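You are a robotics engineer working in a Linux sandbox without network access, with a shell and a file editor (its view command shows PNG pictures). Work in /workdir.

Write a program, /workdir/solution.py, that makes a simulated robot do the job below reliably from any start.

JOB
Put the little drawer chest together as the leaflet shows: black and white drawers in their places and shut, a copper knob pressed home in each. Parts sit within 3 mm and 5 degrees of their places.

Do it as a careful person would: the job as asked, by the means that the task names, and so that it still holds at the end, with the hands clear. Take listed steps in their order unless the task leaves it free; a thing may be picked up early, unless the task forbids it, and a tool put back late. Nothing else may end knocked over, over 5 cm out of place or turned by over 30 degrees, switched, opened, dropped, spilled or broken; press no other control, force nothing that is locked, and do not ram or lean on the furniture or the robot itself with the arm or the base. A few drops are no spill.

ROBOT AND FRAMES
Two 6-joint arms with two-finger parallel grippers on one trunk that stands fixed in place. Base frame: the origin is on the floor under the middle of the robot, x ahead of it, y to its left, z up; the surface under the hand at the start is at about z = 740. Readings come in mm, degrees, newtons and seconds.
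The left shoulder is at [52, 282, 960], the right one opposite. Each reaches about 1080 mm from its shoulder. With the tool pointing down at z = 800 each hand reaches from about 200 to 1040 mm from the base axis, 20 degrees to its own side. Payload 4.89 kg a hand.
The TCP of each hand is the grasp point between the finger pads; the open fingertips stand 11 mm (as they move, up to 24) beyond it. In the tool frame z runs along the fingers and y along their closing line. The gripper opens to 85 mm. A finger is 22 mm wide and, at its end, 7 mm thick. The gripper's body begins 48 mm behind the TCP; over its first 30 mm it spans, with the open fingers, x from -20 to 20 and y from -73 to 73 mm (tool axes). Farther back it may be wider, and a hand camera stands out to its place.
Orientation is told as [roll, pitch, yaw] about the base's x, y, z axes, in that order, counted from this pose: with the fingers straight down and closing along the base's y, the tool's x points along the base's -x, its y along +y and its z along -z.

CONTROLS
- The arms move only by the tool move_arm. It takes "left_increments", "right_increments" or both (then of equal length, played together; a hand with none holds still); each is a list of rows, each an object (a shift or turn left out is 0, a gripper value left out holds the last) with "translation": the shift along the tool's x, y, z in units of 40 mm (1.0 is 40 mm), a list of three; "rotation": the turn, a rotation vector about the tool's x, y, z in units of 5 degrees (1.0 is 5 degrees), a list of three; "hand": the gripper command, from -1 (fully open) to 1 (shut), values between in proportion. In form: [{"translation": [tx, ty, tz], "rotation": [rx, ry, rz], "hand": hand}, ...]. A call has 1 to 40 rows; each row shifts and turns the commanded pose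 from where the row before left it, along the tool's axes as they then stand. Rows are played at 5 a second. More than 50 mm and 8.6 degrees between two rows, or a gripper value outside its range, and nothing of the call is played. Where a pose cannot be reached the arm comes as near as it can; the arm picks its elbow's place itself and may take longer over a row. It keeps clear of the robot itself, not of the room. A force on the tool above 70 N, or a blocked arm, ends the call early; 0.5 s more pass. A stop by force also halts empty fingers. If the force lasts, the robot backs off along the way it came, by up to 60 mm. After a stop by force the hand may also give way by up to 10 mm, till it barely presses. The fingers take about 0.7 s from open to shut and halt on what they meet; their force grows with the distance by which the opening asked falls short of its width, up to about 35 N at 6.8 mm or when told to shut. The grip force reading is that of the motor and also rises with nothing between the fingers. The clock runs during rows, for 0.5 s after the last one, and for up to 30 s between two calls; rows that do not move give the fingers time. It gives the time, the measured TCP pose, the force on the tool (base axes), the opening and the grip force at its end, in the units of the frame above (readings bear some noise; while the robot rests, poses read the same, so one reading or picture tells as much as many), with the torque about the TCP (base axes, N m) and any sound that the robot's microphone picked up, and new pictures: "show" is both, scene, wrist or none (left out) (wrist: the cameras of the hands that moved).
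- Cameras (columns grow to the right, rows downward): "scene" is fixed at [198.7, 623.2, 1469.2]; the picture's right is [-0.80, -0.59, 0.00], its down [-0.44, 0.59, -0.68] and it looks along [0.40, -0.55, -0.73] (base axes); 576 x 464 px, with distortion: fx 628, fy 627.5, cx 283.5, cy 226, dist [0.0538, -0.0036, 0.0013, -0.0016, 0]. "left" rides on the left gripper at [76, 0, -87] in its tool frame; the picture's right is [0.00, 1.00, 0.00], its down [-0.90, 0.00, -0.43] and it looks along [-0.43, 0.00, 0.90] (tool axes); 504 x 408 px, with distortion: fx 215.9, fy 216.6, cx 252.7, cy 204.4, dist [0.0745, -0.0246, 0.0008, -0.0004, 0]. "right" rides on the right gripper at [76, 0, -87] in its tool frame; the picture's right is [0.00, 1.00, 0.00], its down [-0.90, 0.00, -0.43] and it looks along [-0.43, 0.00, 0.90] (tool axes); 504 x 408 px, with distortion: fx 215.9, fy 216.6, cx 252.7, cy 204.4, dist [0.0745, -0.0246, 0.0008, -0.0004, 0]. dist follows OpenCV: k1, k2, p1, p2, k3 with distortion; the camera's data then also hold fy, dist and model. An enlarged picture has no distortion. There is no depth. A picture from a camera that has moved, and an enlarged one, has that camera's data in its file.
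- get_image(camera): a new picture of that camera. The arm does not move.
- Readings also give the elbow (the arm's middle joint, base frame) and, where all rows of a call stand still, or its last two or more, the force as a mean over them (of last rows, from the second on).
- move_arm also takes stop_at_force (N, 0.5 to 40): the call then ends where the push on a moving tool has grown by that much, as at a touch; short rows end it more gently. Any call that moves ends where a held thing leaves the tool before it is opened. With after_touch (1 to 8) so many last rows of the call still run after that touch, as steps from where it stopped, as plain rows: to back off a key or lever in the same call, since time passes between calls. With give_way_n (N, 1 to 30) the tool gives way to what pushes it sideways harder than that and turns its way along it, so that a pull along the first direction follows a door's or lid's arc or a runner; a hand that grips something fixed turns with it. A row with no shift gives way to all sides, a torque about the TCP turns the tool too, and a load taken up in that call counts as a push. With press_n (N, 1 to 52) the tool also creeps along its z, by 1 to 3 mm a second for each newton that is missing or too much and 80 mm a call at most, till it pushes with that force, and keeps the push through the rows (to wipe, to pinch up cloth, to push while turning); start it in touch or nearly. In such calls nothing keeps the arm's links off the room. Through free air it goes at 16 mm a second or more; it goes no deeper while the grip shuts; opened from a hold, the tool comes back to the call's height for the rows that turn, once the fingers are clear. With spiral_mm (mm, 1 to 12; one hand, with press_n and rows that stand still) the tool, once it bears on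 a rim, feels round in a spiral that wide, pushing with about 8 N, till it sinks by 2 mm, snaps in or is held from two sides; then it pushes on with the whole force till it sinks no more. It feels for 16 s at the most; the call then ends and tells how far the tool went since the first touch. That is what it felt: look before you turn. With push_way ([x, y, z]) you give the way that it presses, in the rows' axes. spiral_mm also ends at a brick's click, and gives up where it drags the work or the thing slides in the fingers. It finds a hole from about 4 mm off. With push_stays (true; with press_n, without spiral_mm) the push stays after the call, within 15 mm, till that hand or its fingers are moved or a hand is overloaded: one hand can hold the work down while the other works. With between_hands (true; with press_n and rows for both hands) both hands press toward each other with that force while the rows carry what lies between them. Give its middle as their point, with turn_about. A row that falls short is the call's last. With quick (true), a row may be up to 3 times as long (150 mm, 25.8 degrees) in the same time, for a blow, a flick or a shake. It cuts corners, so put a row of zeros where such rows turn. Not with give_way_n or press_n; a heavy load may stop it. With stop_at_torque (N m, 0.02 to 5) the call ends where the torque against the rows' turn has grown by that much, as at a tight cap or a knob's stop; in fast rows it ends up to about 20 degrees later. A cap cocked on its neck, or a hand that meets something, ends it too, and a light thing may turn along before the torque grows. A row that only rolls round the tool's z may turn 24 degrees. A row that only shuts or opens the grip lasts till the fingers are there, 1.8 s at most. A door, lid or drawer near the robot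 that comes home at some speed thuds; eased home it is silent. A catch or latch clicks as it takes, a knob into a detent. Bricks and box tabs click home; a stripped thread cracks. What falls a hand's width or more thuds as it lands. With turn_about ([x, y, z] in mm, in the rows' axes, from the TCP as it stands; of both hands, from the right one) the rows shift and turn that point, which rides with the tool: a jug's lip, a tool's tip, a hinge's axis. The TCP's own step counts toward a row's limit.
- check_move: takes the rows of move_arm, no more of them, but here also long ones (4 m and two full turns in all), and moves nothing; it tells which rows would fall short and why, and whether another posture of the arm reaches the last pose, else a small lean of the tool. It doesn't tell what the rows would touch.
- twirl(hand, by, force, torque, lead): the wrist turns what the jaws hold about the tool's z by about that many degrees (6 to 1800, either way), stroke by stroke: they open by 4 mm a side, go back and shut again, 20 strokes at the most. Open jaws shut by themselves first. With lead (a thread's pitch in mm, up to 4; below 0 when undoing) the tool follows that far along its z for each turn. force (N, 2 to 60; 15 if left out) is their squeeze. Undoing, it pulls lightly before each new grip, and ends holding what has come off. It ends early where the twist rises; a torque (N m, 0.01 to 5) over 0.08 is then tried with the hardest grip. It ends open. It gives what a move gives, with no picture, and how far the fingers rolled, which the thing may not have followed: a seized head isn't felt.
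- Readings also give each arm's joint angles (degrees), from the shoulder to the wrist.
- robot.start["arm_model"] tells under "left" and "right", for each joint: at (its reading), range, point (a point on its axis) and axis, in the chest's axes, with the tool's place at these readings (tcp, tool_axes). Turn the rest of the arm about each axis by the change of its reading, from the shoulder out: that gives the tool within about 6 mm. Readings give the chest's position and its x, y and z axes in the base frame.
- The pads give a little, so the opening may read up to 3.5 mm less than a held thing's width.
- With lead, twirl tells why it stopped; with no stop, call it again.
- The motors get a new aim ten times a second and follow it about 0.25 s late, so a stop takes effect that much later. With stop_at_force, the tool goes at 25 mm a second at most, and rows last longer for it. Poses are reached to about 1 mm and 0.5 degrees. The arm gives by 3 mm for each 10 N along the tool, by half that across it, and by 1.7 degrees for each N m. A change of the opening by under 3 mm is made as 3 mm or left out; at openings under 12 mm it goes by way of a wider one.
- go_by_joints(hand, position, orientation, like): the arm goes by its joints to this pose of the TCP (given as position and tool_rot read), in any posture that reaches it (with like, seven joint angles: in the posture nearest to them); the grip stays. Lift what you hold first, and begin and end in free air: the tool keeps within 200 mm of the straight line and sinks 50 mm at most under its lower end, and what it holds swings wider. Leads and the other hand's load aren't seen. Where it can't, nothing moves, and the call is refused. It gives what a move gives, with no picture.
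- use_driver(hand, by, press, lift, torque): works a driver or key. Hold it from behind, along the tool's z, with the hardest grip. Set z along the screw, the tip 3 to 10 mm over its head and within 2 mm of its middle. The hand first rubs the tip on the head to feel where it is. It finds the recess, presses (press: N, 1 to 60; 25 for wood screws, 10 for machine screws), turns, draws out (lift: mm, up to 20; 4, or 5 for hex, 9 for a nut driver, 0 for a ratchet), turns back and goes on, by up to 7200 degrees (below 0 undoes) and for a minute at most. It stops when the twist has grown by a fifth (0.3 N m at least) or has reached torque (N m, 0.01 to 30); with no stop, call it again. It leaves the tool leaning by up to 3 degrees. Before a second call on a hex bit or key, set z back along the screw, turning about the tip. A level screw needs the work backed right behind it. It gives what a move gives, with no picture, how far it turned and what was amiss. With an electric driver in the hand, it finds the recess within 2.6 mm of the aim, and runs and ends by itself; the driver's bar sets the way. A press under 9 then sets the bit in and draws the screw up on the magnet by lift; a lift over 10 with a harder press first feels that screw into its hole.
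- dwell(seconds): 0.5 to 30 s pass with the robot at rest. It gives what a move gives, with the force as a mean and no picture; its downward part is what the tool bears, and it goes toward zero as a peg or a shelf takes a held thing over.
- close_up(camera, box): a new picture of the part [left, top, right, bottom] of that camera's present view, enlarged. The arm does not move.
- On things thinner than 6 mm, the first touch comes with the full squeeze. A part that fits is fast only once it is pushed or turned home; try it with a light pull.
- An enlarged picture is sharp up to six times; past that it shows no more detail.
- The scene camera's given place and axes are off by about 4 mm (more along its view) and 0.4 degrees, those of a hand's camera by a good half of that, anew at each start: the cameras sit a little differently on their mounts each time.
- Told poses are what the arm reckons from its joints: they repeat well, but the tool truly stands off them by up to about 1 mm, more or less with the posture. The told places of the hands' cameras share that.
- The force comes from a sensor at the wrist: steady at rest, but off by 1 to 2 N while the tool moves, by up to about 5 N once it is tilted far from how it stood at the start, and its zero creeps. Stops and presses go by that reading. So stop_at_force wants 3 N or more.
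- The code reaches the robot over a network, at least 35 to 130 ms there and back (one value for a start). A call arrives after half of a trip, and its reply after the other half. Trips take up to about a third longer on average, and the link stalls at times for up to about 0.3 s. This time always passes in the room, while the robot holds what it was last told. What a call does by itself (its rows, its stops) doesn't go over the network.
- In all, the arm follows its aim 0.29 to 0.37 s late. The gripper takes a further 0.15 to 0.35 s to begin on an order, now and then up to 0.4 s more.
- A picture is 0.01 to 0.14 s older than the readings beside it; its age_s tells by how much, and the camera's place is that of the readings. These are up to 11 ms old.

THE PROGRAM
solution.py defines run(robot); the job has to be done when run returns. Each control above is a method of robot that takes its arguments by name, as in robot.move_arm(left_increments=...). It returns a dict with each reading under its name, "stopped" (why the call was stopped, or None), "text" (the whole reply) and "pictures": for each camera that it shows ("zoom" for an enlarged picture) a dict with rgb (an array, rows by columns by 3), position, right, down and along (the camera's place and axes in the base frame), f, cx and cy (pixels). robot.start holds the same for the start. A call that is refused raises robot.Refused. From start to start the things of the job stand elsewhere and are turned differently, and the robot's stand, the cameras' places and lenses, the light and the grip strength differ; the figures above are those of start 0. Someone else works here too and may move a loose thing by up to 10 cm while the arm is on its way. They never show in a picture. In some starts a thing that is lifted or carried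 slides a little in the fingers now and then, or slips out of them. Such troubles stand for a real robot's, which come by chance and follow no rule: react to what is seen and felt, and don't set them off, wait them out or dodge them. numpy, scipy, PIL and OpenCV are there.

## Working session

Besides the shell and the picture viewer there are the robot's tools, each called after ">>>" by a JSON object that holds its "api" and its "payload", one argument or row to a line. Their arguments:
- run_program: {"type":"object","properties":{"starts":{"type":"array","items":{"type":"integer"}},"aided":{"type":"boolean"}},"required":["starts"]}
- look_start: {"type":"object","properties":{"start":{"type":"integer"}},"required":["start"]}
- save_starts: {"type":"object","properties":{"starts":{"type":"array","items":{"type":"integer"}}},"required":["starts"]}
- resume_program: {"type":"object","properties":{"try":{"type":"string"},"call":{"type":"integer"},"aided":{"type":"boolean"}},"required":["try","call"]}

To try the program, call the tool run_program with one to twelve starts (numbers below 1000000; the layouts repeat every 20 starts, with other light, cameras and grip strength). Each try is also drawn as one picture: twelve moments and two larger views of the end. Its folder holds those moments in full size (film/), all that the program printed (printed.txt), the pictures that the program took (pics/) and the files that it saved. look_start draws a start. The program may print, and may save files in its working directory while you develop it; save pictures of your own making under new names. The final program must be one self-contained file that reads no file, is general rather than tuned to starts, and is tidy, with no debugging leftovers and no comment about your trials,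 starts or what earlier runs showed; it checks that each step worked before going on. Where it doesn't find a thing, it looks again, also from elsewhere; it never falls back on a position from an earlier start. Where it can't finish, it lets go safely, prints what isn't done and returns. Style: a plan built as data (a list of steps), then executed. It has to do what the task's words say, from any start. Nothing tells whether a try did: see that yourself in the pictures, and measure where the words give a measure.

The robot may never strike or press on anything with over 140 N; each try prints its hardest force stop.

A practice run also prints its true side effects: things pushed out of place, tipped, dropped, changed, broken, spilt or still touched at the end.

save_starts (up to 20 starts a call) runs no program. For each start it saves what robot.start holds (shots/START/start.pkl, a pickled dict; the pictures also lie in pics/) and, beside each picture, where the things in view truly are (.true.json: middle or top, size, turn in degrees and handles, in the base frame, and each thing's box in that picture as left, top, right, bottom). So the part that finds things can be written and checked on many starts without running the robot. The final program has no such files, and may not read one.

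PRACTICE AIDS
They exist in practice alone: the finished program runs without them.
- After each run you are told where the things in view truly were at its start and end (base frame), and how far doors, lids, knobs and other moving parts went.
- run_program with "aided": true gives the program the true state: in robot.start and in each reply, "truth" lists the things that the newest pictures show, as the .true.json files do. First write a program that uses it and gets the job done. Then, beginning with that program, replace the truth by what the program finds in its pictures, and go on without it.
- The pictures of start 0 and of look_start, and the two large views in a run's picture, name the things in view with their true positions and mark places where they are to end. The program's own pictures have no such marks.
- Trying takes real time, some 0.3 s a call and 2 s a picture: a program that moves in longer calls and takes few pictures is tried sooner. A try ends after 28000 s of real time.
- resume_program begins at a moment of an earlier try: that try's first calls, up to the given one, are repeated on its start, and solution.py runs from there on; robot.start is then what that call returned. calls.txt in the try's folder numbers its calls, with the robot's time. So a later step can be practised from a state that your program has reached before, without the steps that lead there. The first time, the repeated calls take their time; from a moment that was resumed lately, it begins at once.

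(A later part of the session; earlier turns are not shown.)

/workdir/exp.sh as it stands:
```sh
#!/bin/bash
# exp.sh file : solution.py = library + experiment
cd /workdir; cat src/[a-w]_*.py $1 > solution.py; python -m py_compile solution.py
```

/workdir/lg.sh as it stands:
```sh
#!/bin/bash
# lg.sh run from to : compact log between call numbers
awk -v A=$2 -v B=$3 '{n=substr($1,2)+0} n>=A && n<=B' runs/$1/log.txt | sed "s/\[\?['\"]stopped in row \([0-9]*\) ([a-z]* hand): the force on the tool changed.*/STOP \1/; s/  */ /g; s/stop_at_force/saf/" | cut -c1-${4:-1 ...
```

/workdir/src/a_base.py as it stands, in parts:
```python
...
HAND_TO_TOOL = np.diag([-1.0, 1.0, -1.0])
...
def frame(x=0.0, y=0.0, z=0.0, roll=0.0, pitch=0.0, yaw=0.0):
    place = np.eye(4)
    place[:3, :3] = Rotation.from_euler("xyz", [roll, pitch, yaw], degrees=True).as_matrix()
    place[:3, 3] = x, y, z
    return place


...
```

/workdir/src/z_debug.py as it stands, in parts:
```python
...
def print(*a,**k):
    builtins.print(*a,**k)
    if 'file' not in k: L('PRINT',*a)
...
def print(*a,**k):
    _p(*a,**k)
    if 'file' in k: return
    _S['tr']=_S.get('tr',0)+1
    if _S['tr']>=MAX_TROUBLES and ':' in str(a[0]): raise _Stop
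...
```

```bash
cd /workdir && cat src/g_arms.py src/h_job.py
```

```text
# ---------------------------------------------------------------- moving and looking

OPEN = 85.0
OPENING = {"drawer": 74.0, "knob": 40.0}
ROWS_A_CALL = 40
LATTICE = 20.0


def row(a, b):
    """The row of move_arm that leads from one hand frame to the next."""
    step = inv(a) @ b
    turn = Rotation.from_matrix(step[:3, :3]).as_rotvec(degrees=True)
    return {"translation": (HAND_TO_TOOL @ step[:3, 3] / 40).tolist(), "rotation": (HAND_TO_TOOL @ turn / 5).tolist()}


def at_level(place, z):
    return raised(place, z - place[2, 3])


def search_lattice(side, start, goal, free):
    """Neighbouring free places from the start to beside the goal, shifted and turned in stages; or None."""
    stages = tween(side, [start, goal], np.inf, 15.0)
    target = np.r_[(goal - start)[:2, 3] / LATTICE, len(stages) - 1]
    moves = [(x, y, 0) for x in (-1, 0, 1) for y in (-1, 0, 1) if x or y] + [(0, 0, -1), (0, 0, 1)]
    queue, seen = [(0.0, (0, 0, 0), 0.0, [])], {(0, 0, 0)}
    while queue and len(seen) < 6000:
        _, node, cost, trail = heapq.heappop(queue)
        place = stages[node[2]].copy()
        place[:2, 3] = start[:2, 3] + LATTICE * np.array(node[:2])
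        if not free(place):
            continue
        if norm(target - node) < 1:
            return [*trail, place]
        for move in moves:
            beside = tuple(np.add(node, move))
            if beside not in seen and 0 <= beside[2] < len(stages):
                seen.add(beside)
                further = cost + norm(move)
                heapq.heappush(queue, (further + 2 * norm(target - beside), beside, further, [*trail, place]))
    return None


def find_way(side, start, goal, free):
    """The corners of a free way between two places at one level, or None."""
    def straight(a, b):
        return all(map(free, tween(side, [a, b], 12, 6.0)))

    trail = [start] if straight(start, goal) else search_lattice(side, start, goal, free)
    if trail is None:
        return None
    way, ahead = [start], [*trail[1:], goal]
    while ahead:
        skip = next((count for count in range(len(ahead) - 1, 0, -1) if straight(way[-1], ahead[count])), 0)
        way, ahead = [*way, ahead[skip]], ahead[skip + 1:]
    return way


class Link:
    """The robot and its newest readings."""

    def __init__(self, robot):
        self.robot, self.reading = robot, dict(robot.start)

    def call(self, control, **arguments):
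        try:
            self.reading = {**self.reading, **getattr(self.robot, control)(**arguments)}
        except self.robot.Refused as refusal:
            raise Trouble(f"{control} was refused: {refusal}") from refusal
        return self.reading


class Arm:
    def __init__(self, side, link, scene):
        self.side, self.link, self.scene = side, link, scene
        self.other = None
        self.rest = frame(380, 600 * SIDES[side], 1100)
        self.held = self.in_hand = None
        self.heard = ""
        self.lens = link.reading["pictures"][side]
        self.camera = inv(self.place) @ camera_frame(self.lens)
        self.correction = None

    def reads(self, name):
        return self.link.reading[f"{self.side}_{name}"]

    @property
    def place(self):
        return frame(*self.reads("position"), *self.reads("tool_rot"))

    @property
    def gap(self):
        return self.reads("finger_gap")

    @property
    def parked(self):
        return apart(self.place, self.rest)[0] < 20

    @property
    def load_height(self):
        return placed(self.held.place, self.held.points)[:, 2].min() - TABLE

    def room(self, place, gap, solids, other=None, load=None):
        """How far the arm, with a load of spheres in its hand, would stay from these boxes; -inf if out of reach."""
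        links = arm_spheres(self.side, place)
        if links is None:
            return -np.inf
        hand = hand_spheres(gap) if load is None else np.r_[hand_spheres(gap), load]
        mine = np.r_[placed(place, hand), links]
        other = self.other.rest if other is None else other
        theirs = np.r_[placed(other, hand_spheres(OPEN)[-5:]), arm_spheres(self.other.side, other)]
        between = norm(mine[:, None, :3] - theirs[:, :3], axis=2) - mine[:, 3:] - theirs[:, 3]
        return min(clearance(mine, solids), between.min() - 15)

    def play(self, rows, **options):
        """Plays rows; tells whether they ran to their end."""
        self.heard = ""
        for start in range(0, len(rows), ROWS_A_CALL):
            reply = self.link.call("move_arm", **{f"{self.side}_increments": rows[start:start + ROWS_A_CALL]}, **options)
            self.heard += " ".join(line for line in reply["text"].splitlines() if line.startswith("heard"))
            if self.held:
                self.held.place = self.place @ self.in_hand
                if self.gap < GRIP_WIDTH[self.held.kind] - 6:
                    kind, self.held = self.held.kind, None
                    raise Trouble(f"the {kind} slipped out of the {self.side} hand")
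            if reply["stopped"]:
                return False
        return True

    def rows(self, places, step, gap=None):
        frames = tween(self.side, [self.place, *places], step, 7.0)
        hand = {} if gap is None else {"hand": 1 - 2 * gap / OPEN}
        return [{**row(a, b), **hand} for a, b in zip(frames, frames[1:])] + [hand] * 2

    def move(self, *places, step=40.0, gap=None):
        """Goes through these places in free air."""
        if not self.play(self.rows(places, step, gap)):
            raise Trouble(f"the {self.side} arm was stopped: {self.link.reading['stopped']}")
        if apart(self.place, places[-1])[0] > 25:
            raise Trouble(f"the {self.side} arm fell short")

    def settle(self, place):
        """Goes exactly to a place nearby."""
        for _ in range(3):
            distance, angle = apart(self.place, place)
            if distance < 0.45 and angle < 0.45:
                return
            self.move(place, step=10)

    def feel(self, place, force, step=5.0):
        """Goes slowly toward a place; tells whether it got there without meeting this force."""
        return self.play(self.rows([place], step), stop_at_force=force)

    def set_gap(self, gap):
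        self.play([{"hand": 1 - 2 * gap / OPEN}])

    def set_down(self):
        """Lowers the held thing till it rests. Opens a little first, so that it comes to rest between the fingers."""
        self.feel(raised(self.place, -self.load_height - 2.5), force=4, step=2)
        kind, self.held = self.held.kind, None
        self.set_gap(GRIP_WIDTH[kind] + 4)
        self.set_gap(OPENING[kind])

    def levels(self, goal):
        """Heights to travel at, the best first: an empty hand keeps high, a load stays close over the table."""
        z = self.place[2, 3]
        if self.held:
            return z - self.load_height + np.array([12, 30, 56, 135, 220])
        return max(z, goal[2, 3], TABLE + 170), TABLE + 250, TABLE + 170, TABLE + 350

    def travel(self, goal, gap=None):
        """Goes up or down, across and to the goal, clear of all that is known and of the other arm."""
        solids, other = self.scene.solids(without=[self.held]), self.other.place
        load = placed(self.in_hand, self.held.points) if self.held else None
        width = self.gap if gap is None else gap
        ends = [(end, self.room(end, width, solids, other, load)) for end in (self.place, goal)]

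        def free(place):
            wanted = min(room - 1 + norm(place[:2, 3] - end[:2, 3]) / 5 for end, room in ends)
            return self.room(place, width, solids, other, load) > np.clip(wanted, 1, 9)

        for level in self.levels(goal):
            start, above = at_level(self.place, level), at_level(goal, level)
            down = tween(self.side, [self.place, start], 12, 6.0) if level < self.place[2, 3] else []
            if all(map(free, down + tween(self.side, [above, goal], 12, 6.0))):
                if way := find_way(self.side, start, above, free):
                    if abs(width - self.gap) > 3:
                        self.move(start)
                        self.set_gap(gap)
                    return self.move(*way, goal, step=20 if self.held else 40)
        raise Trouble(f"no free way for the {self.side} arm")

    def hop(self, goal, gap):
        """Goes straight to a goal near by if the way is free, else over the top."""
        solids = self.scene.solids()
        way = tween(self.side, [self.place, goal], 8, 5.0)
        if any(self.room(place, width, solids, self.other.place) < 4 for place in way for width in (gap, self.gap)):
            return self.travel(goal, gap)
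        self.move(goal, step=20, gap=gap)
        self.set_gap(gap)

    def park(self):
        if not self.parked:
            self.travel(self.rest, gap=OPEN)

    def take_turn(self):
        """Sends the other arm out of the way."""
        self.other.park()

    def close_up(self, window):
        picture = self.link.call("close_up", camera=self.side, box=[int(edge) for edge in window])["pictures"]["zoom"]
        now = figures(camera_frame(picture) @ inv(self.camera))
        self.link.reading.update({f"{self.side}_position": now[:3], f"{self.side}_tool_rot": now[3:]})
        if self.held:
            self.held.place = self.place @ self.in_hand
        correction = self.place[:3, :3] @ (np.zeros(3) if self.correction is None else self.correction)
        return View(picture, correction, moved(self.place, hand_solids(self.gap)))

    def look_at(self, thing, around=10.0):
        """A close-up of a thing and this much around it."""
        corners = [end for solid in padded(thing.solids, around) for line in box_lines(solid) for end in line]
        seen = apply(inv(self.place @ self.camera), corners)
        pixels = self.lens["f"] * seen[:, :2] / np.maximum(seen[:, 2:], 20) + [self.lens["cx"], self.lens["cy"]]
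        size = np.array(self.lens["rgb"].shape[1::-1])
        low, high = np.clip([pixels.min(axis=0), pixels.max(axis=0)], 0, size)
        half = size / 2 * max(1 / 6, *(high - low) / size)
        middle = np.clip((low + high) / 2, half, size - half)
        return self.close_up([*middle - half, *middle + half])

    def calibrate(self):
        """Finds how the camera sits on its mount from where the open fingers show."""
        self.correction = None
        edges = finger_edges(self.gap)
        place, match = self.close_up([112, 160, 392, 387]).fit(lambda *_: edges, self.place, (8, 8, 8, 0.3, 0.3, 0.3))
        if match < 0.6:
            raise Trouble(f"the {self.side} camera does not show its fingers well")
        self.correction = -(inv(self.place) @ place)[:3, 3]


# ---------------------------------------------------------------- finding the things

OVERVIEWS = [(side, frame(x, y * SIDES[side], 1120)) for stops in (
    ((500, 370), (700, 370), (700, 120), (500, 120)), ((600, 250), (780, 200), (600, 20), (400, 150)))
    for side in SIDES for x, y in stops]
WORK_AREA = np.array([(250, -520), (960, 600)])
GOOD_MATCH = {"chest": 0.55, "drawer": 0.55, "knob": 0.42, "block": 0.7}
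ON_TABLE = (8, 8, 3, 0, 0, 8)


def resting(kind, place):
    x, y, *_, yaw = figures(place)
    return frame(x, y, TABLE + RESTING_HEIGHT[kind], yaw=yaw)


class Job:
    """The robot, its two arms and what it knows."""

    def __init__(self, robot):
        self.link, self.scene = Link(robot), Scene()
        self.left, self.right = (Arm(side, self.link, self.scene) for side in SIDES)
        self.left.other, self.right.other = self.right, self.left
        self.arms = {"left": self.left, "right": self.right}
        self.surveyed = self.inspected = self.troubled = False

    def nearest_arms(self, place):
        return (self.left, self.right) if place[1, 3] > 40 else (self.right, self.left)

    def best_fit(self, view, thing, guesses, span):
        solids = view.solids + self.scene.solids(without=[thing])
        return max((view.fit(thing.edges, guess, span, solids) for guess in guesses), key=lambda fit: fit[1])

    def locate(self, arm, thing, span=ON_TABLE, guesses=None, view=None):
        """The exact place of a thing that is about where it is thought to be."""
        view = view or arm.look_at(thing)
        if guesses is None:
            guesses = [resting(thing.kind, thing.place) if span is ON_TABLE else thing.place]
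        place, match = self.best_fit(view, thing, guesses, span)
        if match < 0.8 * GOOD_MATCH[thing.kind]:
            raise Trouble(f"the {thing.kind} is not where it was expected")
        return place

    def measure(self, arm, thing, span=ON_TABLE, guesses=None):
        self.scene.update(thing, self.locate(arm, thing, span, guesses))


def park(job):
    for arm in sorted(job.arms.values(), key=lambda arm: -SIDES[arm.side] * arm.place[1, 3]):
        arm.park()


def calibrate(job):
    park(job)
    for arm in job.arms.values():
        if arm.correction is None:
            arm.move(arm.rest @ frame(*np.random.uniform(-30, 30, 2)), gap=OPEN)
            arm.calibrate()


def drawer_colour(view, drawer):
    inside = view.colour(apply(drawer.place, [(x, y, 40) for x in range(-40, 41, 5) for y in range(-24, 25, 6)]))
    return "white" if inside.mean() > 0.8 * np.median(view.rgb) else "black"


def examine(job, arm, kind, guess):
    """Takes a close look at something that was spotted, and notes it if it is what it seemed."""
    scene, thing = job.scene, Thing(kind, guess)
    view = arm.look_at(thing, around=14)
    thing.seen_from = view.eye
    turns = range(0, 360, 30) if kind == "knob" else (0, 180)
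    span = (10, 10, 1, 0, 0, 18) if kind == "knob" else (9, 9, 2, 0, 0, 7)
    thing.place, match = job.best_fit(view, thing, [guess @ frame(yaw=turn) for turn in turns], span)
    if match < GOOD_MATCH[kind] or clearance(placed(thing.place, thing.points), scene.solids()) < -6:
        return
    if kind == "chest":
        if apart(thing.place, scene.chest.place)[1] > 90:
            thing.place = thing.place @ frame(yaw=180)
        scene.update(scene.chest, thing.place)
        scene.chest_seen, scene.front_known = True, False
        cover = padded([solid for part in [scene.chest, *scene.fitted] for solid in part.solids], 3)
        scene.loose = [part for part in scene.loose if not hidden(part.place[None, :3, 3], part.seen_from, cover)[0]]
    elif kind != "knob" or coppery(view.colour(apply(thing.place, KNOB_HEAD))):
        thing.colour = drawer_colour(view, thing) if kind == "drawer" else ""
        scene.loose.append(thing)


def scan(job, arm):
    """Notes all new things that show from where the hand is."""
    scene, view = job.scene, arm.close_up([84, 0, 420, 272])

    def try_out(kind, guesses, height):
        for guess in guesses:
            inside = ((WORK_AREA[0] < guess[:2, 3]) & (guess[:2, 3] < WORK_AREA[1])).all()
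            wanted = kind in scene.missing() or (kind == "block" and not scene.lying("block"))
            if inside and wanted and not hidden(apply(guess, [(0, 0, height)]), view.eye, padded(scene.solids(), 3))[0]:
                examine(job, arm, kind, guess)

    for foot in spot_leaflet_feet(view, view.solids + [solid for thing in scene.things for solid in thing.solids]):
        scene.add_leaflet(foot, view.eye)
    for kind, face in TOP_FACES.items():
        try_out(kind, spot_faces(view, *face), face[2])
    try_out("knob", spot_knobs(view, view.solids + scene.solids()), 0)


def survey(job):
    """Looks over the whole table afresh, and from more places while something is missing."""
    scene = job.scene
    scene.loose, scene.chest_seen = [], False
    for count, (side, place) in enumerate(OVERVIEWS):
        if count >= len(OVERVIEWS) / 2 and not scene.missing():
            break
        arm = job.arms[side]
        arm.take_turn()
        arm.travel(place, gap=OPEN)
        scan(job, arm)
    if scene.missing():
        raise Trouble("not found: " + ", ".join(sorted(scene.missing())))
    job.surveyed = True


def face_chest(job, side_on, arms):
    """Brings a hand to where its camera sees that face of the chest; gives the arm."""
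    for arm, back in itertools.product(arms, (130, 90, 50)):
        place = job.scene.chest.place @ frame(yaw=side_on) @ frame(-back, 0, 190, pitch=-back / 6)
        if arm.room(place, OPEN, job.scene.solids()) > 10:
            arm.take_turn()
            arm.travel(place, gap=OPEN)
            return arm
    raise Trouble("no hand can get a view of the chest")


def find_front(job):
    """Looks at the long face of the chest that is nearer to the robot: it has the dividers or it has not."""
    scene, chest = job.scene, job.scene.chest
    turn = 0 if chest.place[0, 0] > 0 else 180
    arm = face_chest(job, turn, job.nearest_arms(chest.place))
    if not scene.fitted:
        view, facing = arm.look_at(chest), chest.place @ frame(yaw=turn)
        back, _ = job.best_fit(view, chest, [resting("chest", facing) @ frame(yaw=180)], ON_TABLE)
        facing, cross = back @ frame(yaw=180), dotted(DIVIDER_LINES, 3)
        cross = cross[~hidden(apply(facing, cross[:, :3]), view.eye, view.solids + scene.solids([chest]))]
        chest.place = facing if view.match(*view.trace(cross, facing)[:2], 1.5)[0] > 0.3 else back
    job.measure(arm, chest)
    scene.front_known = True
```

```bash
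cd /workdir && cat src/i_carry.py src/z_debug.py; cat /tmp/head.py /tmp/x3.py; cat pushes.py
```

```text
# ---------------------------------------------------------------- picking up and putting down

def grip(kind, pitch, yaw=0):
    """The hand's frame in the frame of a thing that it takes with this lean."""
    if kind == "drawer":
        tips = frame(-13, 0, 14, pitch=pitch, yaw=yaw)
    else:
        tips = frame(-7.5, 0, -8.3 + 11 * np.sin(np.radians(abs(pitch))), pitch=pitch, yaw=yaw)
    return tips @ frame(z=fingertip(GRIP_WIDTH[kind]))


FITTING_GRIP = {"drawer": grip("drawer", -25), "knob": grip("knob", -20)}
SPARE_GRIPS = {kind: [frame(x) @ grip(kind, pitch, yaw) for x in shifts for pitch in (0, -25, 25) for yaw in (0, 180)]
               for kind, shifts in (("drawer", (0, 32)), ("knob", (0,)))}
IN_HAND = {"drawer": ((5, 1.1, 7, 0.7, 10, 0.7), (0, 10, 20)), "knob": ((1.5, 1.1, 4, 0, 6, 1), (0,))}


def hemmed_in(thing, solids):
    """Whether these boxes leave a hand no room to take a part in any way."""
    hand = hand_spheres(OPENING[thing.kind])
    return all(clearance(placed(thing.place @ hold, hand), solids) < 5 for hold in SPARE_GRIPS[thing.kind])


def grip_room(job, arm, thing, hold, place=None, solids=()):
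    """How much room a hand has to take a thing this way, where it lies or at another place."""
    hand = (thing.place if place is None else place) @ hold
    solids = job.scene.solids(without=[thing]) + list(solids)
    return min(arm.room(raised(hand, lift), OPENING[thing.kind], solids) for lift in (0, 140))


def fitting_arms(job, thing, place=None, solids=()):
    """The arms that can take a thing in the way needed to fit it; the left arm backs the chest for the knobs."""
    arms = [job.right] if thing.kind == "knob" else job.nearest_arms(thing.place if place is None else place)
    return [arm for arm in arms if grip_room(job, arm, thing, FITTING_GRIP[thing.kind], place, solids) > 4]


def pick_up(job, arm, thing, hold):
    arm.take_turn()
    arm.travel(raised(thing.place @ hold, 60), gap=OPENING[thing.kind])
    job.measure(arm, thing)
    for _ in range(3):
        hand = thing.place @ hold
        arm.move(at_level(hand, max(arm.place[2, 3], hand[2, 3] + 3)), step=10)
        if not arm.feel(hand, force=7):
            if arm.place[2, 3] > hand[2, 3] + 3:
                raise Trouble(f"the fingers met something above the {thing.kind}")
            arm.move(raised(arm.place, 1.5))
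        job.measure(arm, thing)
        x, y, _, _, _, yaw = figures(inv(thing.place) @ arm.place @ inv(hold))
        if abs(x) < 1.5 and abs(y) < 2.5 and abs(yaw) < 4:
            break
    else:
        raise Trouble(f"the fingers do not come level with the {thing.kind}")
    arm.set_gap(0)
    if abs(arm.gap - GRIP_WIDTH[thing.kind]) > 2.5:
        raise Trouble(f"the fingers did not close on the {thing.kind}")
    x, _, z, _, pitch, _ = figures(inv(thing.place) @ arm.place)
    arm.held, arm.in_hand = thing, inv(frame(x, 0, z, pitch=pitch, yaw=figures(hold)[5]))
    arm.move(raised(arm.place, 12), step=6)
    measure_held(job, arm)


def measure_held(job, arm):
    """Finds how the held thing sits in the fingers, also if it has slid down."""
    thing, view = arm.held, arm.look_at(arm.held)
    span, slides = IN_HAND[thing.kind]
    thing.place = job.locate(arm, thing, span, [thing.place @ frame(z=-slide) for slide in slides], view)
    arm.in_hand = inv(arm.place) @ thing.place


def check_grip(job, arm):
    """Makes sure that the held thing still sits well enough to be fitted."""
    measure_held(job, arm)
    kind = arm.held.kind
    shift, turn = apart(inv(arm.in_hand), FITTING_GRIP[kind])
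    if shift > {"drawer": 12, "knob": 5}[kind] or turn > 8:
        raise Trouble(f"the {kind} has slid in the fingers")


def free_spot(job, arm, thing, hold, keep_out):
    """A place near by to put a thing down, out of the way and turned so that it can be taken for fitting."""
    solids = job.scene.solids(without=[thing]) + keep_out
    spots = []
    for x, y in itertools.product(range(380, 781, 25), range(-290, 481, 25)):
        spot = resting(thing.kind, frame(x, y))
        room = clearance(placed(spot, thing.points), solids)
        if room > 12:
            spots.append((apart(spot, thing.place)[0] - 4 * min(room, 45), spot))
    chest_to_be = keep_out[:1]
    for _, spot in sorted(spots, key=lambda entry: entry[0]):
        if grip_room(job, arm, thing, hold, spot) > 6 and fitting_arms(job, thing, spot, chest_to_be):
            return spot
    return None


def put_down(job, arm, spot):
    thing = arm.held
    arm.travel(raised(spot @ inv(arm.in_hand), 12))
    measure_held(job, arm)
    arm.move(raised(spot @ inv(arm.in_hand), 6), step=6)
    arm.set_down()
    arm.move(raised(arm.place, 60), step=15)
    job.measure(arm, thing)


def relocate(job, things, keep_out):
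    """Moves one of these parts out of these boxes, to where a hand can take it for fitting; or else a neighbour."""
    neighbours = [other for other in job.scene.parts if other not in things
                  and any(apart(other.place, thing.place)[0] < 110 for thing in things)]
    for thing in things + neighbours:
        ways = [(grip_room(job, arm, thing, hold), arm, hold)
                for hold in SPARE_GRIPS[thing.kind] for arm in job.nearest_arms(thing.place)]
        for room, arm, hold in sorted(ways, key=lambda way: -min(way[0], 8)):
            spot = free_spot(job, arm, thing, hold, keep_out) if room > 1 else None
            if spot is not None:
                pick_up(job, arm, thing, hold)
                return put_down(job, arm, spot)
    raise Trouble(f"no hand can move the {things[0].kind}")


def choose_part(job, kind, colour=""):
    """The handiest part of this kind and the arm to fit it. Where none can be taken so, moves one and gives None."""
    chest = job.scene.chest.place
    parts = sorted(job.scene.lying(kind, colour), key=lambda part: apart(part.place, chest @ frame(-120))[0])
    for part in parts:
        for arm in fitting_arms(job, part):
            return arm, part
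    relocate(job, parts, work_space(chest))
    return None, None




# ==== DEBUG (not part of the final program)
import builtins,sys,time,traceback,pickle
_log=open('log.txt','w'); _fits=open('fits.pkl','wb'); _S={'n':0,'job':None,'img':0}
def L(*a): print(f"[{_S['n']}]",*a,file=_log,flush=True)
np.set_printoptions(precision=1,suppress=True,linewidth=200)
def print(*a,**k):
    builtins.print(*a,**k)
    if 'file' not in k: L('PRINT',*a)
_call=Link.call
def call(self,control,**kw):
    r=_call(self,control,**kw); _S['n']+=1
    extra=[l[:200] for l in r['text'].split('\n') if l and not l.startswith(('left_','right_','chest','t:','left joints','right joints'))] if control!='close_up' else []
    if control=='move_arm':
        h='left' if 'left_increments' in kw else 'right'
        if extra or len(kw)>1: L('   mv',h[0],{k:v for k,v in kw.items() if 'incr' not in k and k!='push_way'},np.array(r[h+'_position']),np.array(r[h+'_tool_rot']),'F',np.array(r[h+'_ft_force']),'gap',r[h+'_finger_gap'],extra)
    _S['truth']=r.get('truth') or _S.get('truth',[]) if control!='close_up' else r.get('truth',[])
    return r
Link.call=call
_bf=Job.best_fit
def best_fit(self,view,thing,guesses,span):
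    place,m=_bf(self,view,thing,guesses,span)
    nm={'chest':'chest frame','drawer':'mini drawer','knob':'copper knob','block':'knob block'}[thing.kind]
    c=apply(place,[0,0,{'chest':58,'drawer':22,'knob':0,'block':8}[thing.kind]])
    T=sorted((t for t in _S.get('truth',[]) if nm in t['name']),key=lambda t:norm(c-t['centre']))
    held=any(a.held is thing for a in self.arms.values())
    L('  fit',thing.kind,'HELD' if held else '',f'{m:.2f}',figures(place),'d',figures(inv(guesses[0 if held else len(guesses)//2])@place)[[0,1,2,4,5]] if len(guesses)%2 else '','err '+str(c-T[0]['centre']) if T else '')
    pickle.dump(dict(n=_S['n'],kind=thing.kind,held=held,eye=view.eye,axes=view.axes,f=view.focal,c=view.centre,solids=view.solids+self.scene.solids([thing]),guesses=guesses,span=span,place=place,m=m,truth=T[:1]),_fits); _fits.flush()
    im=view.rgb.astype('u1').copy(); E=thing.edges(place,view.eye); P=apply(place,E[:,:3]); P=P[~hidden(P,view.eye,view.solids+self.scene.solids([thing]))]
    for a in np.clip(view.project(P),-999,1999): cv2.circle(im,(int(a[0]*16),int(a[1]*16)),16,(255,0,255),-1,cv2.LINE_AA,4)
    cv2.putText(im,f"{_S['n']} {thing.kind} {m:.2f}",(5,22),0,.7,(255,0,0),2); cv2.imwrite(f"f{_S['n']:04d}_{thing.kind}.jpg",im[:,:,::-1])
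    return place,m
Job.best_fit=best_fit
def _trace(name):
    f=globals()[name]
    def g(*a,**k):
        L(name,*[getattr(x,'name',None) or getattr(x,'side',None) or (x.kind+str(x.place[:2,3].round()) if isinstance(x,Thing) else figures(x) if isinstance(x,np.ndarray) else '') for x in a[1:]],'t',a[0].link.reading['t'])
        try: r=f(*a,**k)
        except Trouble as e: L('TROUBLE in',name,e); raise
        sc=a[0].scene
        if name=='survey': L('  scene',[(t.kind,t.colour,figures(t.place)[[0,1,5]].round().tolist()) for t in sc.things],[f[:,:2].round().tolist() for f in sc.leaflets])
        if name in('shut_drawer','insert_knob','press_knob','inspect'): L('  state',[(round(float(drawer_out(a[0],s)),1),round(float(stands_out(s.knob,s.drawer.place@KNOB_HOME)),1) if s.knob else None,int(s.pressed)) for s in sc.slots if s.drawer])
        return r
    globals()[name]=g
for _n in 'survey find_front pick_up put_down relocate guide_chest insert_drawer shut_drawer insert_knob press_knob inspect empty_hands lift_hands place_backstop'.split(): _trace(_n)
_travel=Arm.travel
def travel(self,goal,gap=None):
    st=dict(side=self.side,reading={k:v for k,v in self.link.reading.items() if k.startswith(('left_','right_'))},goal=goal,gap=gap,in_hand=self.in_hand,held=self.held.kind if self.held else None,things=[(t.kind,t.place,t is self.held) for t in self.scene.things],leaflets=self.scene.leaflets)
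    try: return _travel(self,goal,gap)
    except Trouble as e:
        if 'no free' in str(e): pickle.dump(st,open(f"way{_S['n']}.pkl",'wb'))
        raise
Arm.travel=travel
_run=run
def run(robot):
    global _MAXT
    t0=time.time()
    try: _run(robot)
    except _Stop: builtins.print('DEBUG STOP')
    finally: L('END real',round(time.time()-t0))
class _Stop(Exception): pass
_p=print
def print(*a,**k):
    _p(*a,**k)
    if 'file' in k: return
    _S['tr']=_S.get('tr',0)+1
    if _S['tr']>=MAX_TROUBLES and ':' in str(a[0]): raise _Stop
MAX_TROUBLES=6
np.set_printoptions(precision=1,suppress=True,linewidth=200)
def show(tag,r):
    P=frame(*r['right_position'],*r['right_tool_rot'])
    print(tag,'R',np.array(r['right_position']),np.array(r['right_tool_rot']),'F',np.array(r['right_ft_force']),'T',np.round(np.array(r['right_wrist_torque'])*100),'g',r['right_finger_gap'],r['right_finger_force'],'L',np.array(r['left_position']),np.array(r['left_ft_force']),[l[:100] for l in r['text'].split('\n') if l and not l.startswith(('left','right','chest','t:'))])
def truth(robot):
    r=robot.get_image(camera='right')
    print('   ',[(t['name'][:6],t['centre']) for t in r['truth'] if t['name'].startswith(('chest','copper','black')) and t['centre'][2]>770 and t['centre'][2]<810])
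np.set_printoptions(precision=1,suppress=True,linewidth=200)
def show(tag,r):
    P=frame(*r['right_position'],*r['right_tool_rot'])
    print(tag,'R',np.array(r['right_position']),np.array(r['right_tool_rot']),'F',np.array(r['right_ft_force']),'T',np.round(np.array(r['right_wrist_torque'])*100),'g',r['right_finger_gap'],r['right_finger_force'],'L',np.array(r['left_position']),np.array(r['left_ft_force']),[l[:100] for l in r['text'].split('\n') if l and not l.startswith(('left','right','chest','t:'))])
def truth(robot):
    r=robot.get_image(camera='right')
    print('   ',[(t['name'][:6],t['centre']) for t in r['truth'] if t['name'].startswith(('chest','copper','black')) and t['centre'][2]>770 and t['centre'][2]<810])
def run(robot):
    r=robot.start; show('start',r); truth(robot)
    P=frame(*r['right_position'],*r['right_tool_rot'])
    way=(HAND_TO_TOOL@P[:3,:3].T@[1,0,0]).tolist()
    for f in (10,20,24,26,28,30,32,34,36,40):
        r=robot.move_arm(right_increments=[{}]*10,press_n=f,push_way=way); show(f,r); truth(robot)
        if 'snap' in r['text']: break
import re,sys,glob
for f in sorted(sum((glob.glob('runs/'+a+'*/log.txt') for a in sys.argv[1:]),[])):
    out=[];cur=None;seen={}
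    for l in open(f):
        m=re.match(r'\[(\d+)\] (insert_knob|press_knob) (\w)\w+ (\w)',l)
        if m: cur=[m[3]+m[4],m[2][0],m[1],[]]; out.append(cur)
        m=re.search(r"mv r \{'(press_n|stop_at_force)': (\d+).*?\} \[(.*?)\] \[(.*?)\] F \[(.*?)\]",l)
        if m and cur and m[2] not in('7','8','4','13'):
            p=[float(x) for x in m[3].split()];F=[float(x) for x in m[5].split()]
            if m[1][0]=='s': cur.append(p)
            else: cur[3].append(f"{-F[0]:.0f}({F[1]:.0f},{F[2]:.0f}|{p[2]-cur[4][2]:.1f})"+('*' if 'snap' in l else ''))
    print(f[5:-8])
    for c in out:
        seen[c[0],c[1]]=seen.get((c[0],c[1]),0)+bool(c[3])
        if c[3] and seen[c[0],c[1]]<=3: print('  ',*c[:3],*c[3])
```

```bash
cd /workdir && python pushes.py 026 023; ./lg.sh 026_start8 305 360; cat runs/027_start8/printed.txt | head -30
```

```text
023_start4
   bl i 233 12(1,2|-0.2) 20(0,4|-0.5)*
   br i 279 13(0,2|0.3) 20(-1,3|0.3)*
   tl i 323 12(-1,2|0.3) 22(-1,4|0.3)
   tl p 365 26(0,0|-1.4) 35(0,5|-0.5)*
   tr i 394 12(-2,2|0.3) 22(-1,3|0.4)
   tr p 440 26(-0,1|-1.4) 36(-1,4|0.0)*
023_start5
   bl i 284 12(-2,4|0.2) 22(-2,5|-0.1)
   bl p 330 25(-4,1|-1.1) 35(-4,1|-2.4) 42(-4,1|-3.3) 50(-5,1|-4.7)
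   bl p 363 25(-2,2|-0.7) 35(-4,0|-1.9) 43(-4,1|-3.5) 50(-6,1|-4.8)
   bl p 396 26(-2,2|-0.9) 35(-4,0|-1.8) 43(-4,0|-2.8) 51(-5,0|-4.0)
   br i 520 12(-2,4|0.4) 20(-3,4|0.3)*
026_start10
   bl i 258 13(-0,1|0.1) 23(0,4|-0.2)*
   br i 303 11(-1,2|0.2) 21(1,5|0.2)*
   tl i 367 14(-1,3|-0.6) 21(-1,2|-1.0)*
   tr i 432 12(-2,2|0.2) 21(-1,4|0.3)*
026_start5
   bl i 354 13(-2,5|0.3) 22(-3,4|-0.2)
   bl p 400 26(-1,2|-0.8) 35(-3,1|-2.1) 42(-3,1|-2.8) 50(-3,0|-4.2)
   bl p 431 25(-2,3|-0.8) 34(-3,1|-1.5) 43(-3,0|-2.6) 51(-4,0|-3.8)
   bl p 464 26(-1,2|-0.7) 34(-2,0|-1.9) 43(-3,0|-3.0) 51(-3,-0|-4.3)
026_start6
   bl i 227 12(1,2|0.5) 23(1,2|0.6)
   bl p 275 25(2,2|-0.1) 35(3,0|-1.0) 42(2,0|-2.1) 51(2,0|-3.0)
   bl p 306 25(3,-0|-0.5) 36(2,-0|-1.3) 44(2,0|-2.3) 50(2,0|-3.3)
   bl p 340 26(2,2|-0.5) 34(2,1|-1.5) 41(2,1|-2.3) 50(3,-0|-3.1)
   br i 688 12(1,3|0.1) 22(3,5|0.6)
   br p 732 25(2,-0|-1.3) 34(2,0|-2.2) 42(1,3|-1.2)*
   tl i 806 13(2,4|0.2) 21(1,6|0.2)*
   tr i 851 13(2,2|0.4) 23(2,4|0.2)
   tr p 894 25(2,2|-0.6) 34(2,1|-1.6) 43(1,1|-2.5) 50(1,7|0.1)*
026_start7
026_start8
   bl i 288 13(-1,2|0.1) 23(-1,3|-0.2)
   bl p 334 26(-0,0|-1.2) 34(-1,-0|-2.6) 42(-0,-0|-3.8) 50(-0,0|-5.3)
   bl p 365 26(-1,0|-1.2) 34(-1,0|-2.7) 42(-0,0|-3.7) 50(0,0|-5.4)
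   bl p 396 26(-0,1|-1.4) 34(-0,-0|-2.5) 43(-0,0|-3.5) 50(-1,-0|-4.5)
026_start9
   bl i 463 12(-2,4|0.4) 19(-1,5|0.3)*
   br i 512 14(-2,4|0.3) 22(-1,5|0.4)
   br p 563 26(-0,2|-1.2) 35(-0,1|-2.2) 42(1,1|-3.2) 50(1,2|-4.5)
   br p 594 25(-1,1|-1.3) 35(-0,1|-2.3) 44(-0,1|-3.5) 51(-0,1|-4.7)
   br p 625 24(-0,2|-0.1)*
   tl i 653 13(-1,2|0.6) 22(-1,2|0.7)*
   tr i 696 13(-1,2|0.2) 22(-1,3|0.3)*
[305] fit knob HELD 0.75 [428.2 124.1 779.8 0. -0. -0.7] d [-0.1 0. 0. -0.1 0.1] err [ 0.2 0.1 -0.2]
[305] place_backstop bottom left t 618.7
[309] fit chest 0.88 [533.4 91.5 739.9 -0. -0. -0.5] d [ 1.4 -1.1 -0.1 -0. 0.2] err [ 0.4 -0.5 -0.1]
[310] mv l {'saf': 7} [608.4 120.4 795.4] [ 0.1 15.1 -0.8] F [-1. -1. 1.1] gap 40.4 []
[316] fit knob HELD 0.75 [454.6 123.6 780.6 0. -0. -0.7] d [ 0. -0. -0. 0. 0.] err [ 0.6 0.6 -0.4]
[321] mv r {'saf': 5} [454.8 124. 798.3] [ 0. -20.3 -0.6] F [-0.6 -0.6 -0.2] gap 20.0 STOP 8
[322] mv r {'press_n': 14} [461.3 124.1 798.4] [ -0.1 -19.8 -0.4] F [-12.7 -1.1 1.6] gap 20.0 []
[323] mv r {'press_n': 24} [466.1 124.4 798.1] [ -0.1 -19.2 -0.3] F [-22.6 -1.1 2.9] gap 20.0 []
[333] fit chest 0.85 [535.1 92.4 739.8 0. 0. -0.5] d [ 1. -0.1 -0.2 0. 0.2] err [-0.9 0.4 -0.2]
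[334] fit knob 0.78 [472.7 123.9 779.6 -0. -5.6 -0.1] d err [-0.3 0.9 -0.4]
[334] state [(1.7, 4.0, 0), (-0.3, None, 0), (0.8, None, 0), (1.1, None, 0)]
[334] press_knob bottom left t 673.0
[337] fit chest 0.84 [535. 92.7 740. 0. -0. -0.5] d [-0.1 0.3 -0. -0. -0. ] err [-1. 0.7 -0. ]
[338] fit knob 0.77 [472.7 124.2 779.7 -0. -5.7 -0.2] d err [-0.3 1.2 -0.3]
[340] place_backstop bottom left t 680.3
[344] fit chest 0.90 [536.1 91.4 739.9 -0. -0. -0.3] d [ 1.1 -1.3 -0.1 -0. 0.2] err [ 0.1 -0.6 -0.1]
[345] mv l {'saf': 7} [613. 123.1 794.3] [-0.2 15. -0.4] F [-0.9 -1.1 0.7] gap 40.0 []
[351] mv r {'saf': 5} [440.2 124.7 793.2] [ 0.1 -27.9 -0.6] F [-0.3 -0.9 0.2] gap 0.0 STOP 6
[352] mv r {'press_n': 28} [450.4 125.2 792. ] [ -0.6 -26.6 0.1] F [-25.5 -0.4 0. ] gap 0.0 []
[353] mv r {'press_n': 36} [454.4 125.5 790.6] [ -0.6 -26.2 0.2] F [-34.3 -0.9 -0.1] gap 0.0 []
[354] mv r {'press_n': 44} [458.7 125.6 789.4] [ -0.7 -25.7 0.4] F [-42.4 -0.1 -0.1] gap 0.0 []
[355] mv r {'press_n': 52} [463. 125.9 787.9] [ -0.5 -25.1 0.4] F [-50.4 -0.3 0.2] gap 0.0 []
start R [454.8 124.2 798.1] [  0.  -20.3  -0.6] F [-0.6 -0.6 -0.2] T [ 8. -9.  0.] g 20.0 39.0 L [601.  122.4 795.4] [-0.6 -0.6  0.2] ['stopped in row 8 (right hand): the force on the tool changed by as much as was asked; the commanded ']
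    [('chest ', [535.0, 92.0, 798.0]), ('black ', [531.0, 123.0, 782.0]), ('copper', [470.0, 124.0, 780.0])]
10 R [458.8 123.6 798.4] [ -0.1 -19.8  -0.5] F [-8.4 -1.1 -0.7] T [ 9.  9. -1.] g 20.0 39.0 L [603.2 122.8 795.6] [ 5.8 -0.8  0. ] []
    [('chest ', [538.0, 92.0, 798.0]), ('black ', [534.0, 123.0, 782.0]), ('copper', [474.0, 123.0, 780.0])]
20 R [464.  124.4 798.3] [ -0.2 -19.5  -0.4] F [-17.8  -2.5   2.7] T [ 3. 16. -5.] g 20.0 38.4 L [606.5 123.  796.4] [14.7  0.1 -2. ] []
    [('chest ', [541.0, 92.0, 798.0]), ('black ', [537.0, 123.0, 782.0]), ('copper', [479.0, 124.0, 780.0])]
24 R [466.6 124.9 798.1] [ -0.2 -19.1  -0.3] F [-22.6  -2.    1.1] T [ 2. 27. -5.] g 20.0 38.5 L [608.2 123.2 796.7] [19.1 -0.2 -2.9] []
    [('chest ', [543.0, 93.0, 798.0]), ('black ', [539.0, 124.0, 783.0]), ('copper', [482.0, 125.0, 779.0])]
26 R [468.2 124.5 797.9] [ -0.3 -19.   -0.4] F [-24.2  -0.9   0.8] T [ 7. 36.  2.] g 20.0 38.7 L [609.  123.5 797.2] [21.8  0.  -2.2] []
    [('chest ', [544.0, 93.0, 799.0]), ('black ', [540.0, 124.0, 783.0]), ('copper', [483.0, 124.0, 779.0])]
28 R [469.8 124.9 797.9] [ -0.3 -18.8  -0.5] F [-27.2  -1.9   0.7] T [ 6. 41. -4.] g 20.0 38.7 L [609.8 123.4 797.7] [23.8  0.2 -2.3] []
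    [('chest ', [545.0, 93.0, 799.0]), ('black ', [541.0, 124.0, 783.0]), ('copper', [484.0, 125.0, 779.0])]
30 R [474.2 125.  797.4] [ -0.3 -18.8  -0.5] F [-26.6  -2.3   0.8] T [ 4. 40. -5.] g 20.0 38.8 L [610.1 123.4 798.1] [24.   0.2 -1.3] []
    [('chest ', [545.0, 93.0, 799.0]), ('black ', [541.0, 124.0, 783.0]), ('copper', [484.0, 125.0, 779.0])]
32 R [478.5 124.6 797.1] [ -0.4 -18.6  -0.4] F [-30.8  -0.8   0. ] T [ 9. 54. -1.] g 19.6 38.7 L [611.3 123.3 798.2] [28.5 -0.3 -2.1] []
    [('chest ', [547.0, 92.0, 799.0]), ('black ', [543.0, 124.0, 783.0]), ('copper', [486.0, 124.0, 779.0])]
34 R [479.6 124.5 796.8] [ -0.4 -18.4  -0.3] F [-33.   -0.7   0.2] T [ 4. 56. -3.] g 19.6 39.0 L [612.5 123.7 798.9] [31.3 -0.2 -1.1] []
    [('chest ', [548.0, 93.0, 799.0]), ('black ', [544.0, 124.0, 783.0]), ('copper', [487.0, 124.0, 779.0])]
36 R [480.6 125.  796.9] [ -0.4 -18.3  -0.4] F [-36.3  -2.1   0.6] T [ 3. 57. -7.] g 19.6 39.2 L [613.3 123.7 799. ] [33.7 -0.3 -1.5] []
    [('chest ', [548.0, 93.0, 799.0]), ('black ', [545.0, 124.0, 784.0]), ('copper', [488.0, 125.0, 779.0])]
40 R [481.7 125.2 796.6] [ -0.5 -18.1  -0.4] F [-39.7  -1.9   1.1] T [ 2. 63. -8.] g 19.6 38.6 L [614.4 123.7 799.4] [36.5 -0.3 -1.1] []
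    [('chest ', [550.0, 93.0, 800.0]), ('black ', [546.0, 124.0, 784.0]), ('copper', [489.0, 125.0, 779.0])]
```

```bash
cd /workdir && cat > /tmp/x4.py <<'EOF'
np.set_printoptions(precision=1,suppress=True,linewidth=200)
def show(tag,r):
    print(tag,'R',np.array(r['right_position']),np.array(r['right_tool_rot']),'F',np.array(r['right_ft_force']),'L',np.array(r['left_position']),np.array(r['left_ft_force']),[l[:60] for l in r['text'].split('\n') if l and not l.startswith(('left','right','chest','t:'))])
def truth(robot):
    r=robot.get_image(camera='right')
    print('   ',[(t['name'][:6],t['centre']) for t in r['truth'] if t['name'].startswith(('chest','copper','black')) and t['centre'][2]>770 and t['centre'][2]<810])
def run(robot):
    r=robot.start; show('start',r); truth(robot)
    def tool(v):
        P=frame(*r['right_position'],*r['right_tool_rot'])
        return (HAND_TO_TOOL@P[:3,:3].T@np.array(v,float))
    way=tool([1,0,0]).tolist()
    r=robot.move_arm(right_increments=[{}]*10,press_n=10,push_way=way); show(10,r)
    r=robot.move_arm(right_increments=[{'translation':(tool([0,0,0.5])/40).tolist()}]*5+[{}]*4,press_n=10,push_way=way); show('up2.5',r); truth(robot)
    for f in (16,22,26,30,34,38,42,46,50):
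        up=(795.7-r['right_position'][2])+0.5
        r=robot.move_arm(right_increments=[{'translation':(tool([0,0,up/4])/40).tolist()}]*4+[{}]*6,press_n=f,push_way=way); show(f,r)
        if 'snap' in r['text']: break
    truth(robot)
EOF
./exp.sh /tmp/x4.py
```

```text
(no output)
```

>>> {"api": "resume_program", "payload": {
  "try": "026_start8",
  "call": 351,
  "aided": true
}}

```text
start 8: the program ran to its end; ended at 733 s after 14 calls; force stops 0; side effects: dc case is still touched; dc knob4 is still touched; picture: runs/028_start8/film.png
truly, at the start (base frame, mm): chest frame middle [530.0, 92.0, 798.0], turned 121.0 degrees; black mini drawer middle [717.0, 373.0, 762.0], turned -67.0 degrees; white mini drawer middle [601.0, 250.0, 762.0], turned -102.0 degrees; white mini drawer middle [675.0, -2.0, 762.0], turned -90.0 degrees; black mini drawer middle [610.0, -103.0, 762.0], turned -131.0 degrees; copper knob middle [784.0, 202.0, 750.0], turned -157.0 degrees; copper knob middle [657.0, 108.0, 750.0], turned 13.0 degrees; copper knob middle [778.0, 14.0, 750.0], turned -153.0 degrees; copper knob middle [624.0, -264.0, 750.0], turned 139.0 degrees; knob block middle [740.0, -150.0, 748.0], turned -90.0 degrees; steel ball middle [752.0, -451.0, 762.0], turned 90.0 degrees; ball cage middle [610.0, -510.0, 752.0], turned -80.0 degrees
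truly, at the end (base frame, mm): chest frame middle [557.0, 92.0, 802.0], turned -90.0 degrees; black mini drawer middle [552.0, 62.0, 832.0], turned -90.0 degrees; white mini drawer middle [552.0, 61.0, 786.0], turned -90.0 degrees; white mini drawer middle [552.0, 123.0, 833.0], turned -90.0 degrees; black mini drawer middle [553.0, 124.0, 788.0], turned -90.0 degrees; copper knob middle [784.0, 202.0, 750.0], turned -157.0 degrees; copper knob middle [657.0, 108.0, 750.0], turned 13.0 degrees; copper knob middle [778.0, 14.0, 750.0], turned -153.0 degrees; copper knob middle [496.0, 124.0, 783.0], turned 167.0 degrees; knob block middle [740.0, -150.0, 748.0], turned -90.0 degrees; drawer chest leaflet middle [939.0, 90.0, 873.0], turned -90.0 degrees
start R [440.1 124.9 793.1] [  0.1 -27.9  -0.6] F [-0.3 -0.9  0.2] L [603.7 122.5 794.7] [-0.2 -1.8 -0.1] ['stopped in row 6 (right hand): the force on the tool changed']
    [('chest ', [538.0, 91.0, 798.0]), ('black ', [534.0, 123.0, 782.0])]
10 R [443.3 125.2 793.4] [ -0.2 -27.5  -0.1] F [-9.8 -0.8  0.5] L [606.2 122.9 795. ] [ 6.  -1.9 -1.3] []
up2.5 R [443.9 125.2 794.5] [ -0.2 -27.4  -0.1] F [-9.8 -0.6 -1.8] L [606.4 122.9 795. ] [ 6.9 -2.1 -1.4] []
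    [('chest ', [542.0, 92.0, 798.0]), ('black ', [537.0, 123.0, 783.0])]
16 R [446.1 125.1 796. ] [ -0.3 -27.1   0. ] F [-15.2  -0.5  -1.4] L [608.4 122.9 795.6] [12.6 -2.  -2. ] []
22 R [448.7 125.1 794.9] [ -0.3 -26.8   0.1] F [-21.2  -0.1  -1.4] L [610.6 123.3 795.8] [19.3 -2.  -2. ] []
26 R [450.3 125.5 796.7] [ -0.4 -26.7   0.1] F [-25.   -0.7  -1.7] L [611.9 123.4 796. ] [23.1 -1.5 -2.4] []
30 R [452.3 126.1 795.8] [ -0.4 -26.5   0.1] F [-29.4  -0.6  -1.8] L [613.6 123.6 796.8] [27.5 -1.1 -1.8] []
34 R [454.  125.6 795.7] [ -0.3 -26.3   0.2] F [-33.    0.   -1.5] L [615.  123.4 797.5] [31.3 -1.9 -1.9] []
38 R [456.5 126.1 796.4] [ -0.4 -26.    0.3] F [-37.7  -0.4  -1.7] L [616.6 123.6 798.3] [35.9 -0.4 -2.3] []
42 R [458.3 126.5 796.3] [ -0.4 -25.8   0.3] F [-41.1  -0.6  -1.8] L [617.9 123.6 799. ] [39.4 -1.2 -2. ] []
46 R [460.4 126.5 795.1] [ -0.5 -25.5   0.4] F [-45.3  -0.3  -2.3] L [619.7 123.9 799.9] [43.8 -1.7 -1.5] []
50 R [462.2 126.3 795.8] [ -0.5 -25.3   0.5] F [-49.1  -0.3  -2.3] L [620.9 123.7 800.5] [47.5 -1.5 -1. ] []
    [('chest ', [557.0, 92.0, 802.0]), ('black ', [553.0, 124.0, 788.0])]
```

```bash
cd /workdir && ls runs/028_start8/pics | tail -5; ls runs/026_start8/*.jpg | sed -n '/f03[0-6]/p' | tr '\n' ' '; grep -n "bottom left\|snap" runs/026_start6/log.txt | cut -c1-170 | head -40
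```

```text
398_right.png
401_right.json
401_right.png
412_right.json
412_right.png
runs/026_start8/f0300_knob.jpg runs/026_start8/f0303_knob.jpg runs/026_start8/f0305_knob.jpg runs/026_start8/f0309_chest.jpg runs/026_start8/f0316_knob.jpg runs/026_start8/f0333_chest.jpg runs/026_start8/f0334_knob.jpg runs/026_start8/f0337_chest.jpg runs/026_start8/f0338_knob.jpg runs/026_start8/f0344_chest.jpg runs/026_start8/f0364_chest.jpg runs/026_start8/f0365_knob.jpg runs/026_start8/f0368_chest.jpg runs/026_start8/f0369_knob.jpg 28:[52] insert_drawer bottom left t 112.3
41:[80] shut_drawer bottom left t 169.5
119:[227] insert_knob bottom left t 416.1
130:[246] place_backstop bottom left t 450.7
140:[275] press_knob bottom left t 506.4
143:[281] place_backstop bottom left t 514.1
154:[306] press_knob bottom left t 569.6
157:[312] place_backstop bottom left t 577.3
168:[340] press_knob bottom left t 636.7
171:[346] place_backstop bottom left t 644.2
182:[372] press_knob bottom left t 700.9
185:[378] place_backstop bottom left t 708.6
196:[406] press_knob bottom left t 768.0
199:[412] place_backstop bottom left t 775.5
210:[439] press_knob bottom left t 833.3
213:[445] place_backstop bottom left t 841.2
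224:[469] press_knob bottom left t 895.2
227:[475] place_backstop bottom left t 902.9
238:[503] press_knob bottom left t 962.3
241:[509] place_backstop bottom left t 970.0
252:[537] press_knob bottom left t 1029.4
255:[543] place_backstop bottom left t 1036.9
266:[571] press_knob bottom left t 1096.3
269:[577] place_backstop bottom left t 1103.8
280:[604] press_knob bottom left t 1161.7
283:[610] place_backstop bottom left t 1169.3
294:[638] press_knob bottom left t 1228.9
297:[644] place_backstop bottom left t 1236.9
302:[660]    mv r {'press_n': 36} [462.5 118.2 792.5] [ -0.2 -26.4   1.1] F [-34.7   0.8   1.4] gap 0.0 ['heard: snap']
346:[755]    mv r {'press_n': 44} [471.9  58.2 794. ] [ -0.3 -26.5   0.7] F [-41.9   1.1   2.9] gap 0.0 ['heard: snap']
389:[840]    mv r {'press_n': 24} [485.1 120.2 844.5] [  0.1 -19.5   0.8] F [-20.9   1.4   5.6] gap 20.0 ['heard: snap']
422:[913]    mv r {'press_n': 52} [483.   59.8 840.4] [ -0.2 -26.1   0.7] F [-50.5   1.    6.7] gap 0.0 ['heard: snap']
433:[930] shut_drawer bottom left t 1814.4
```

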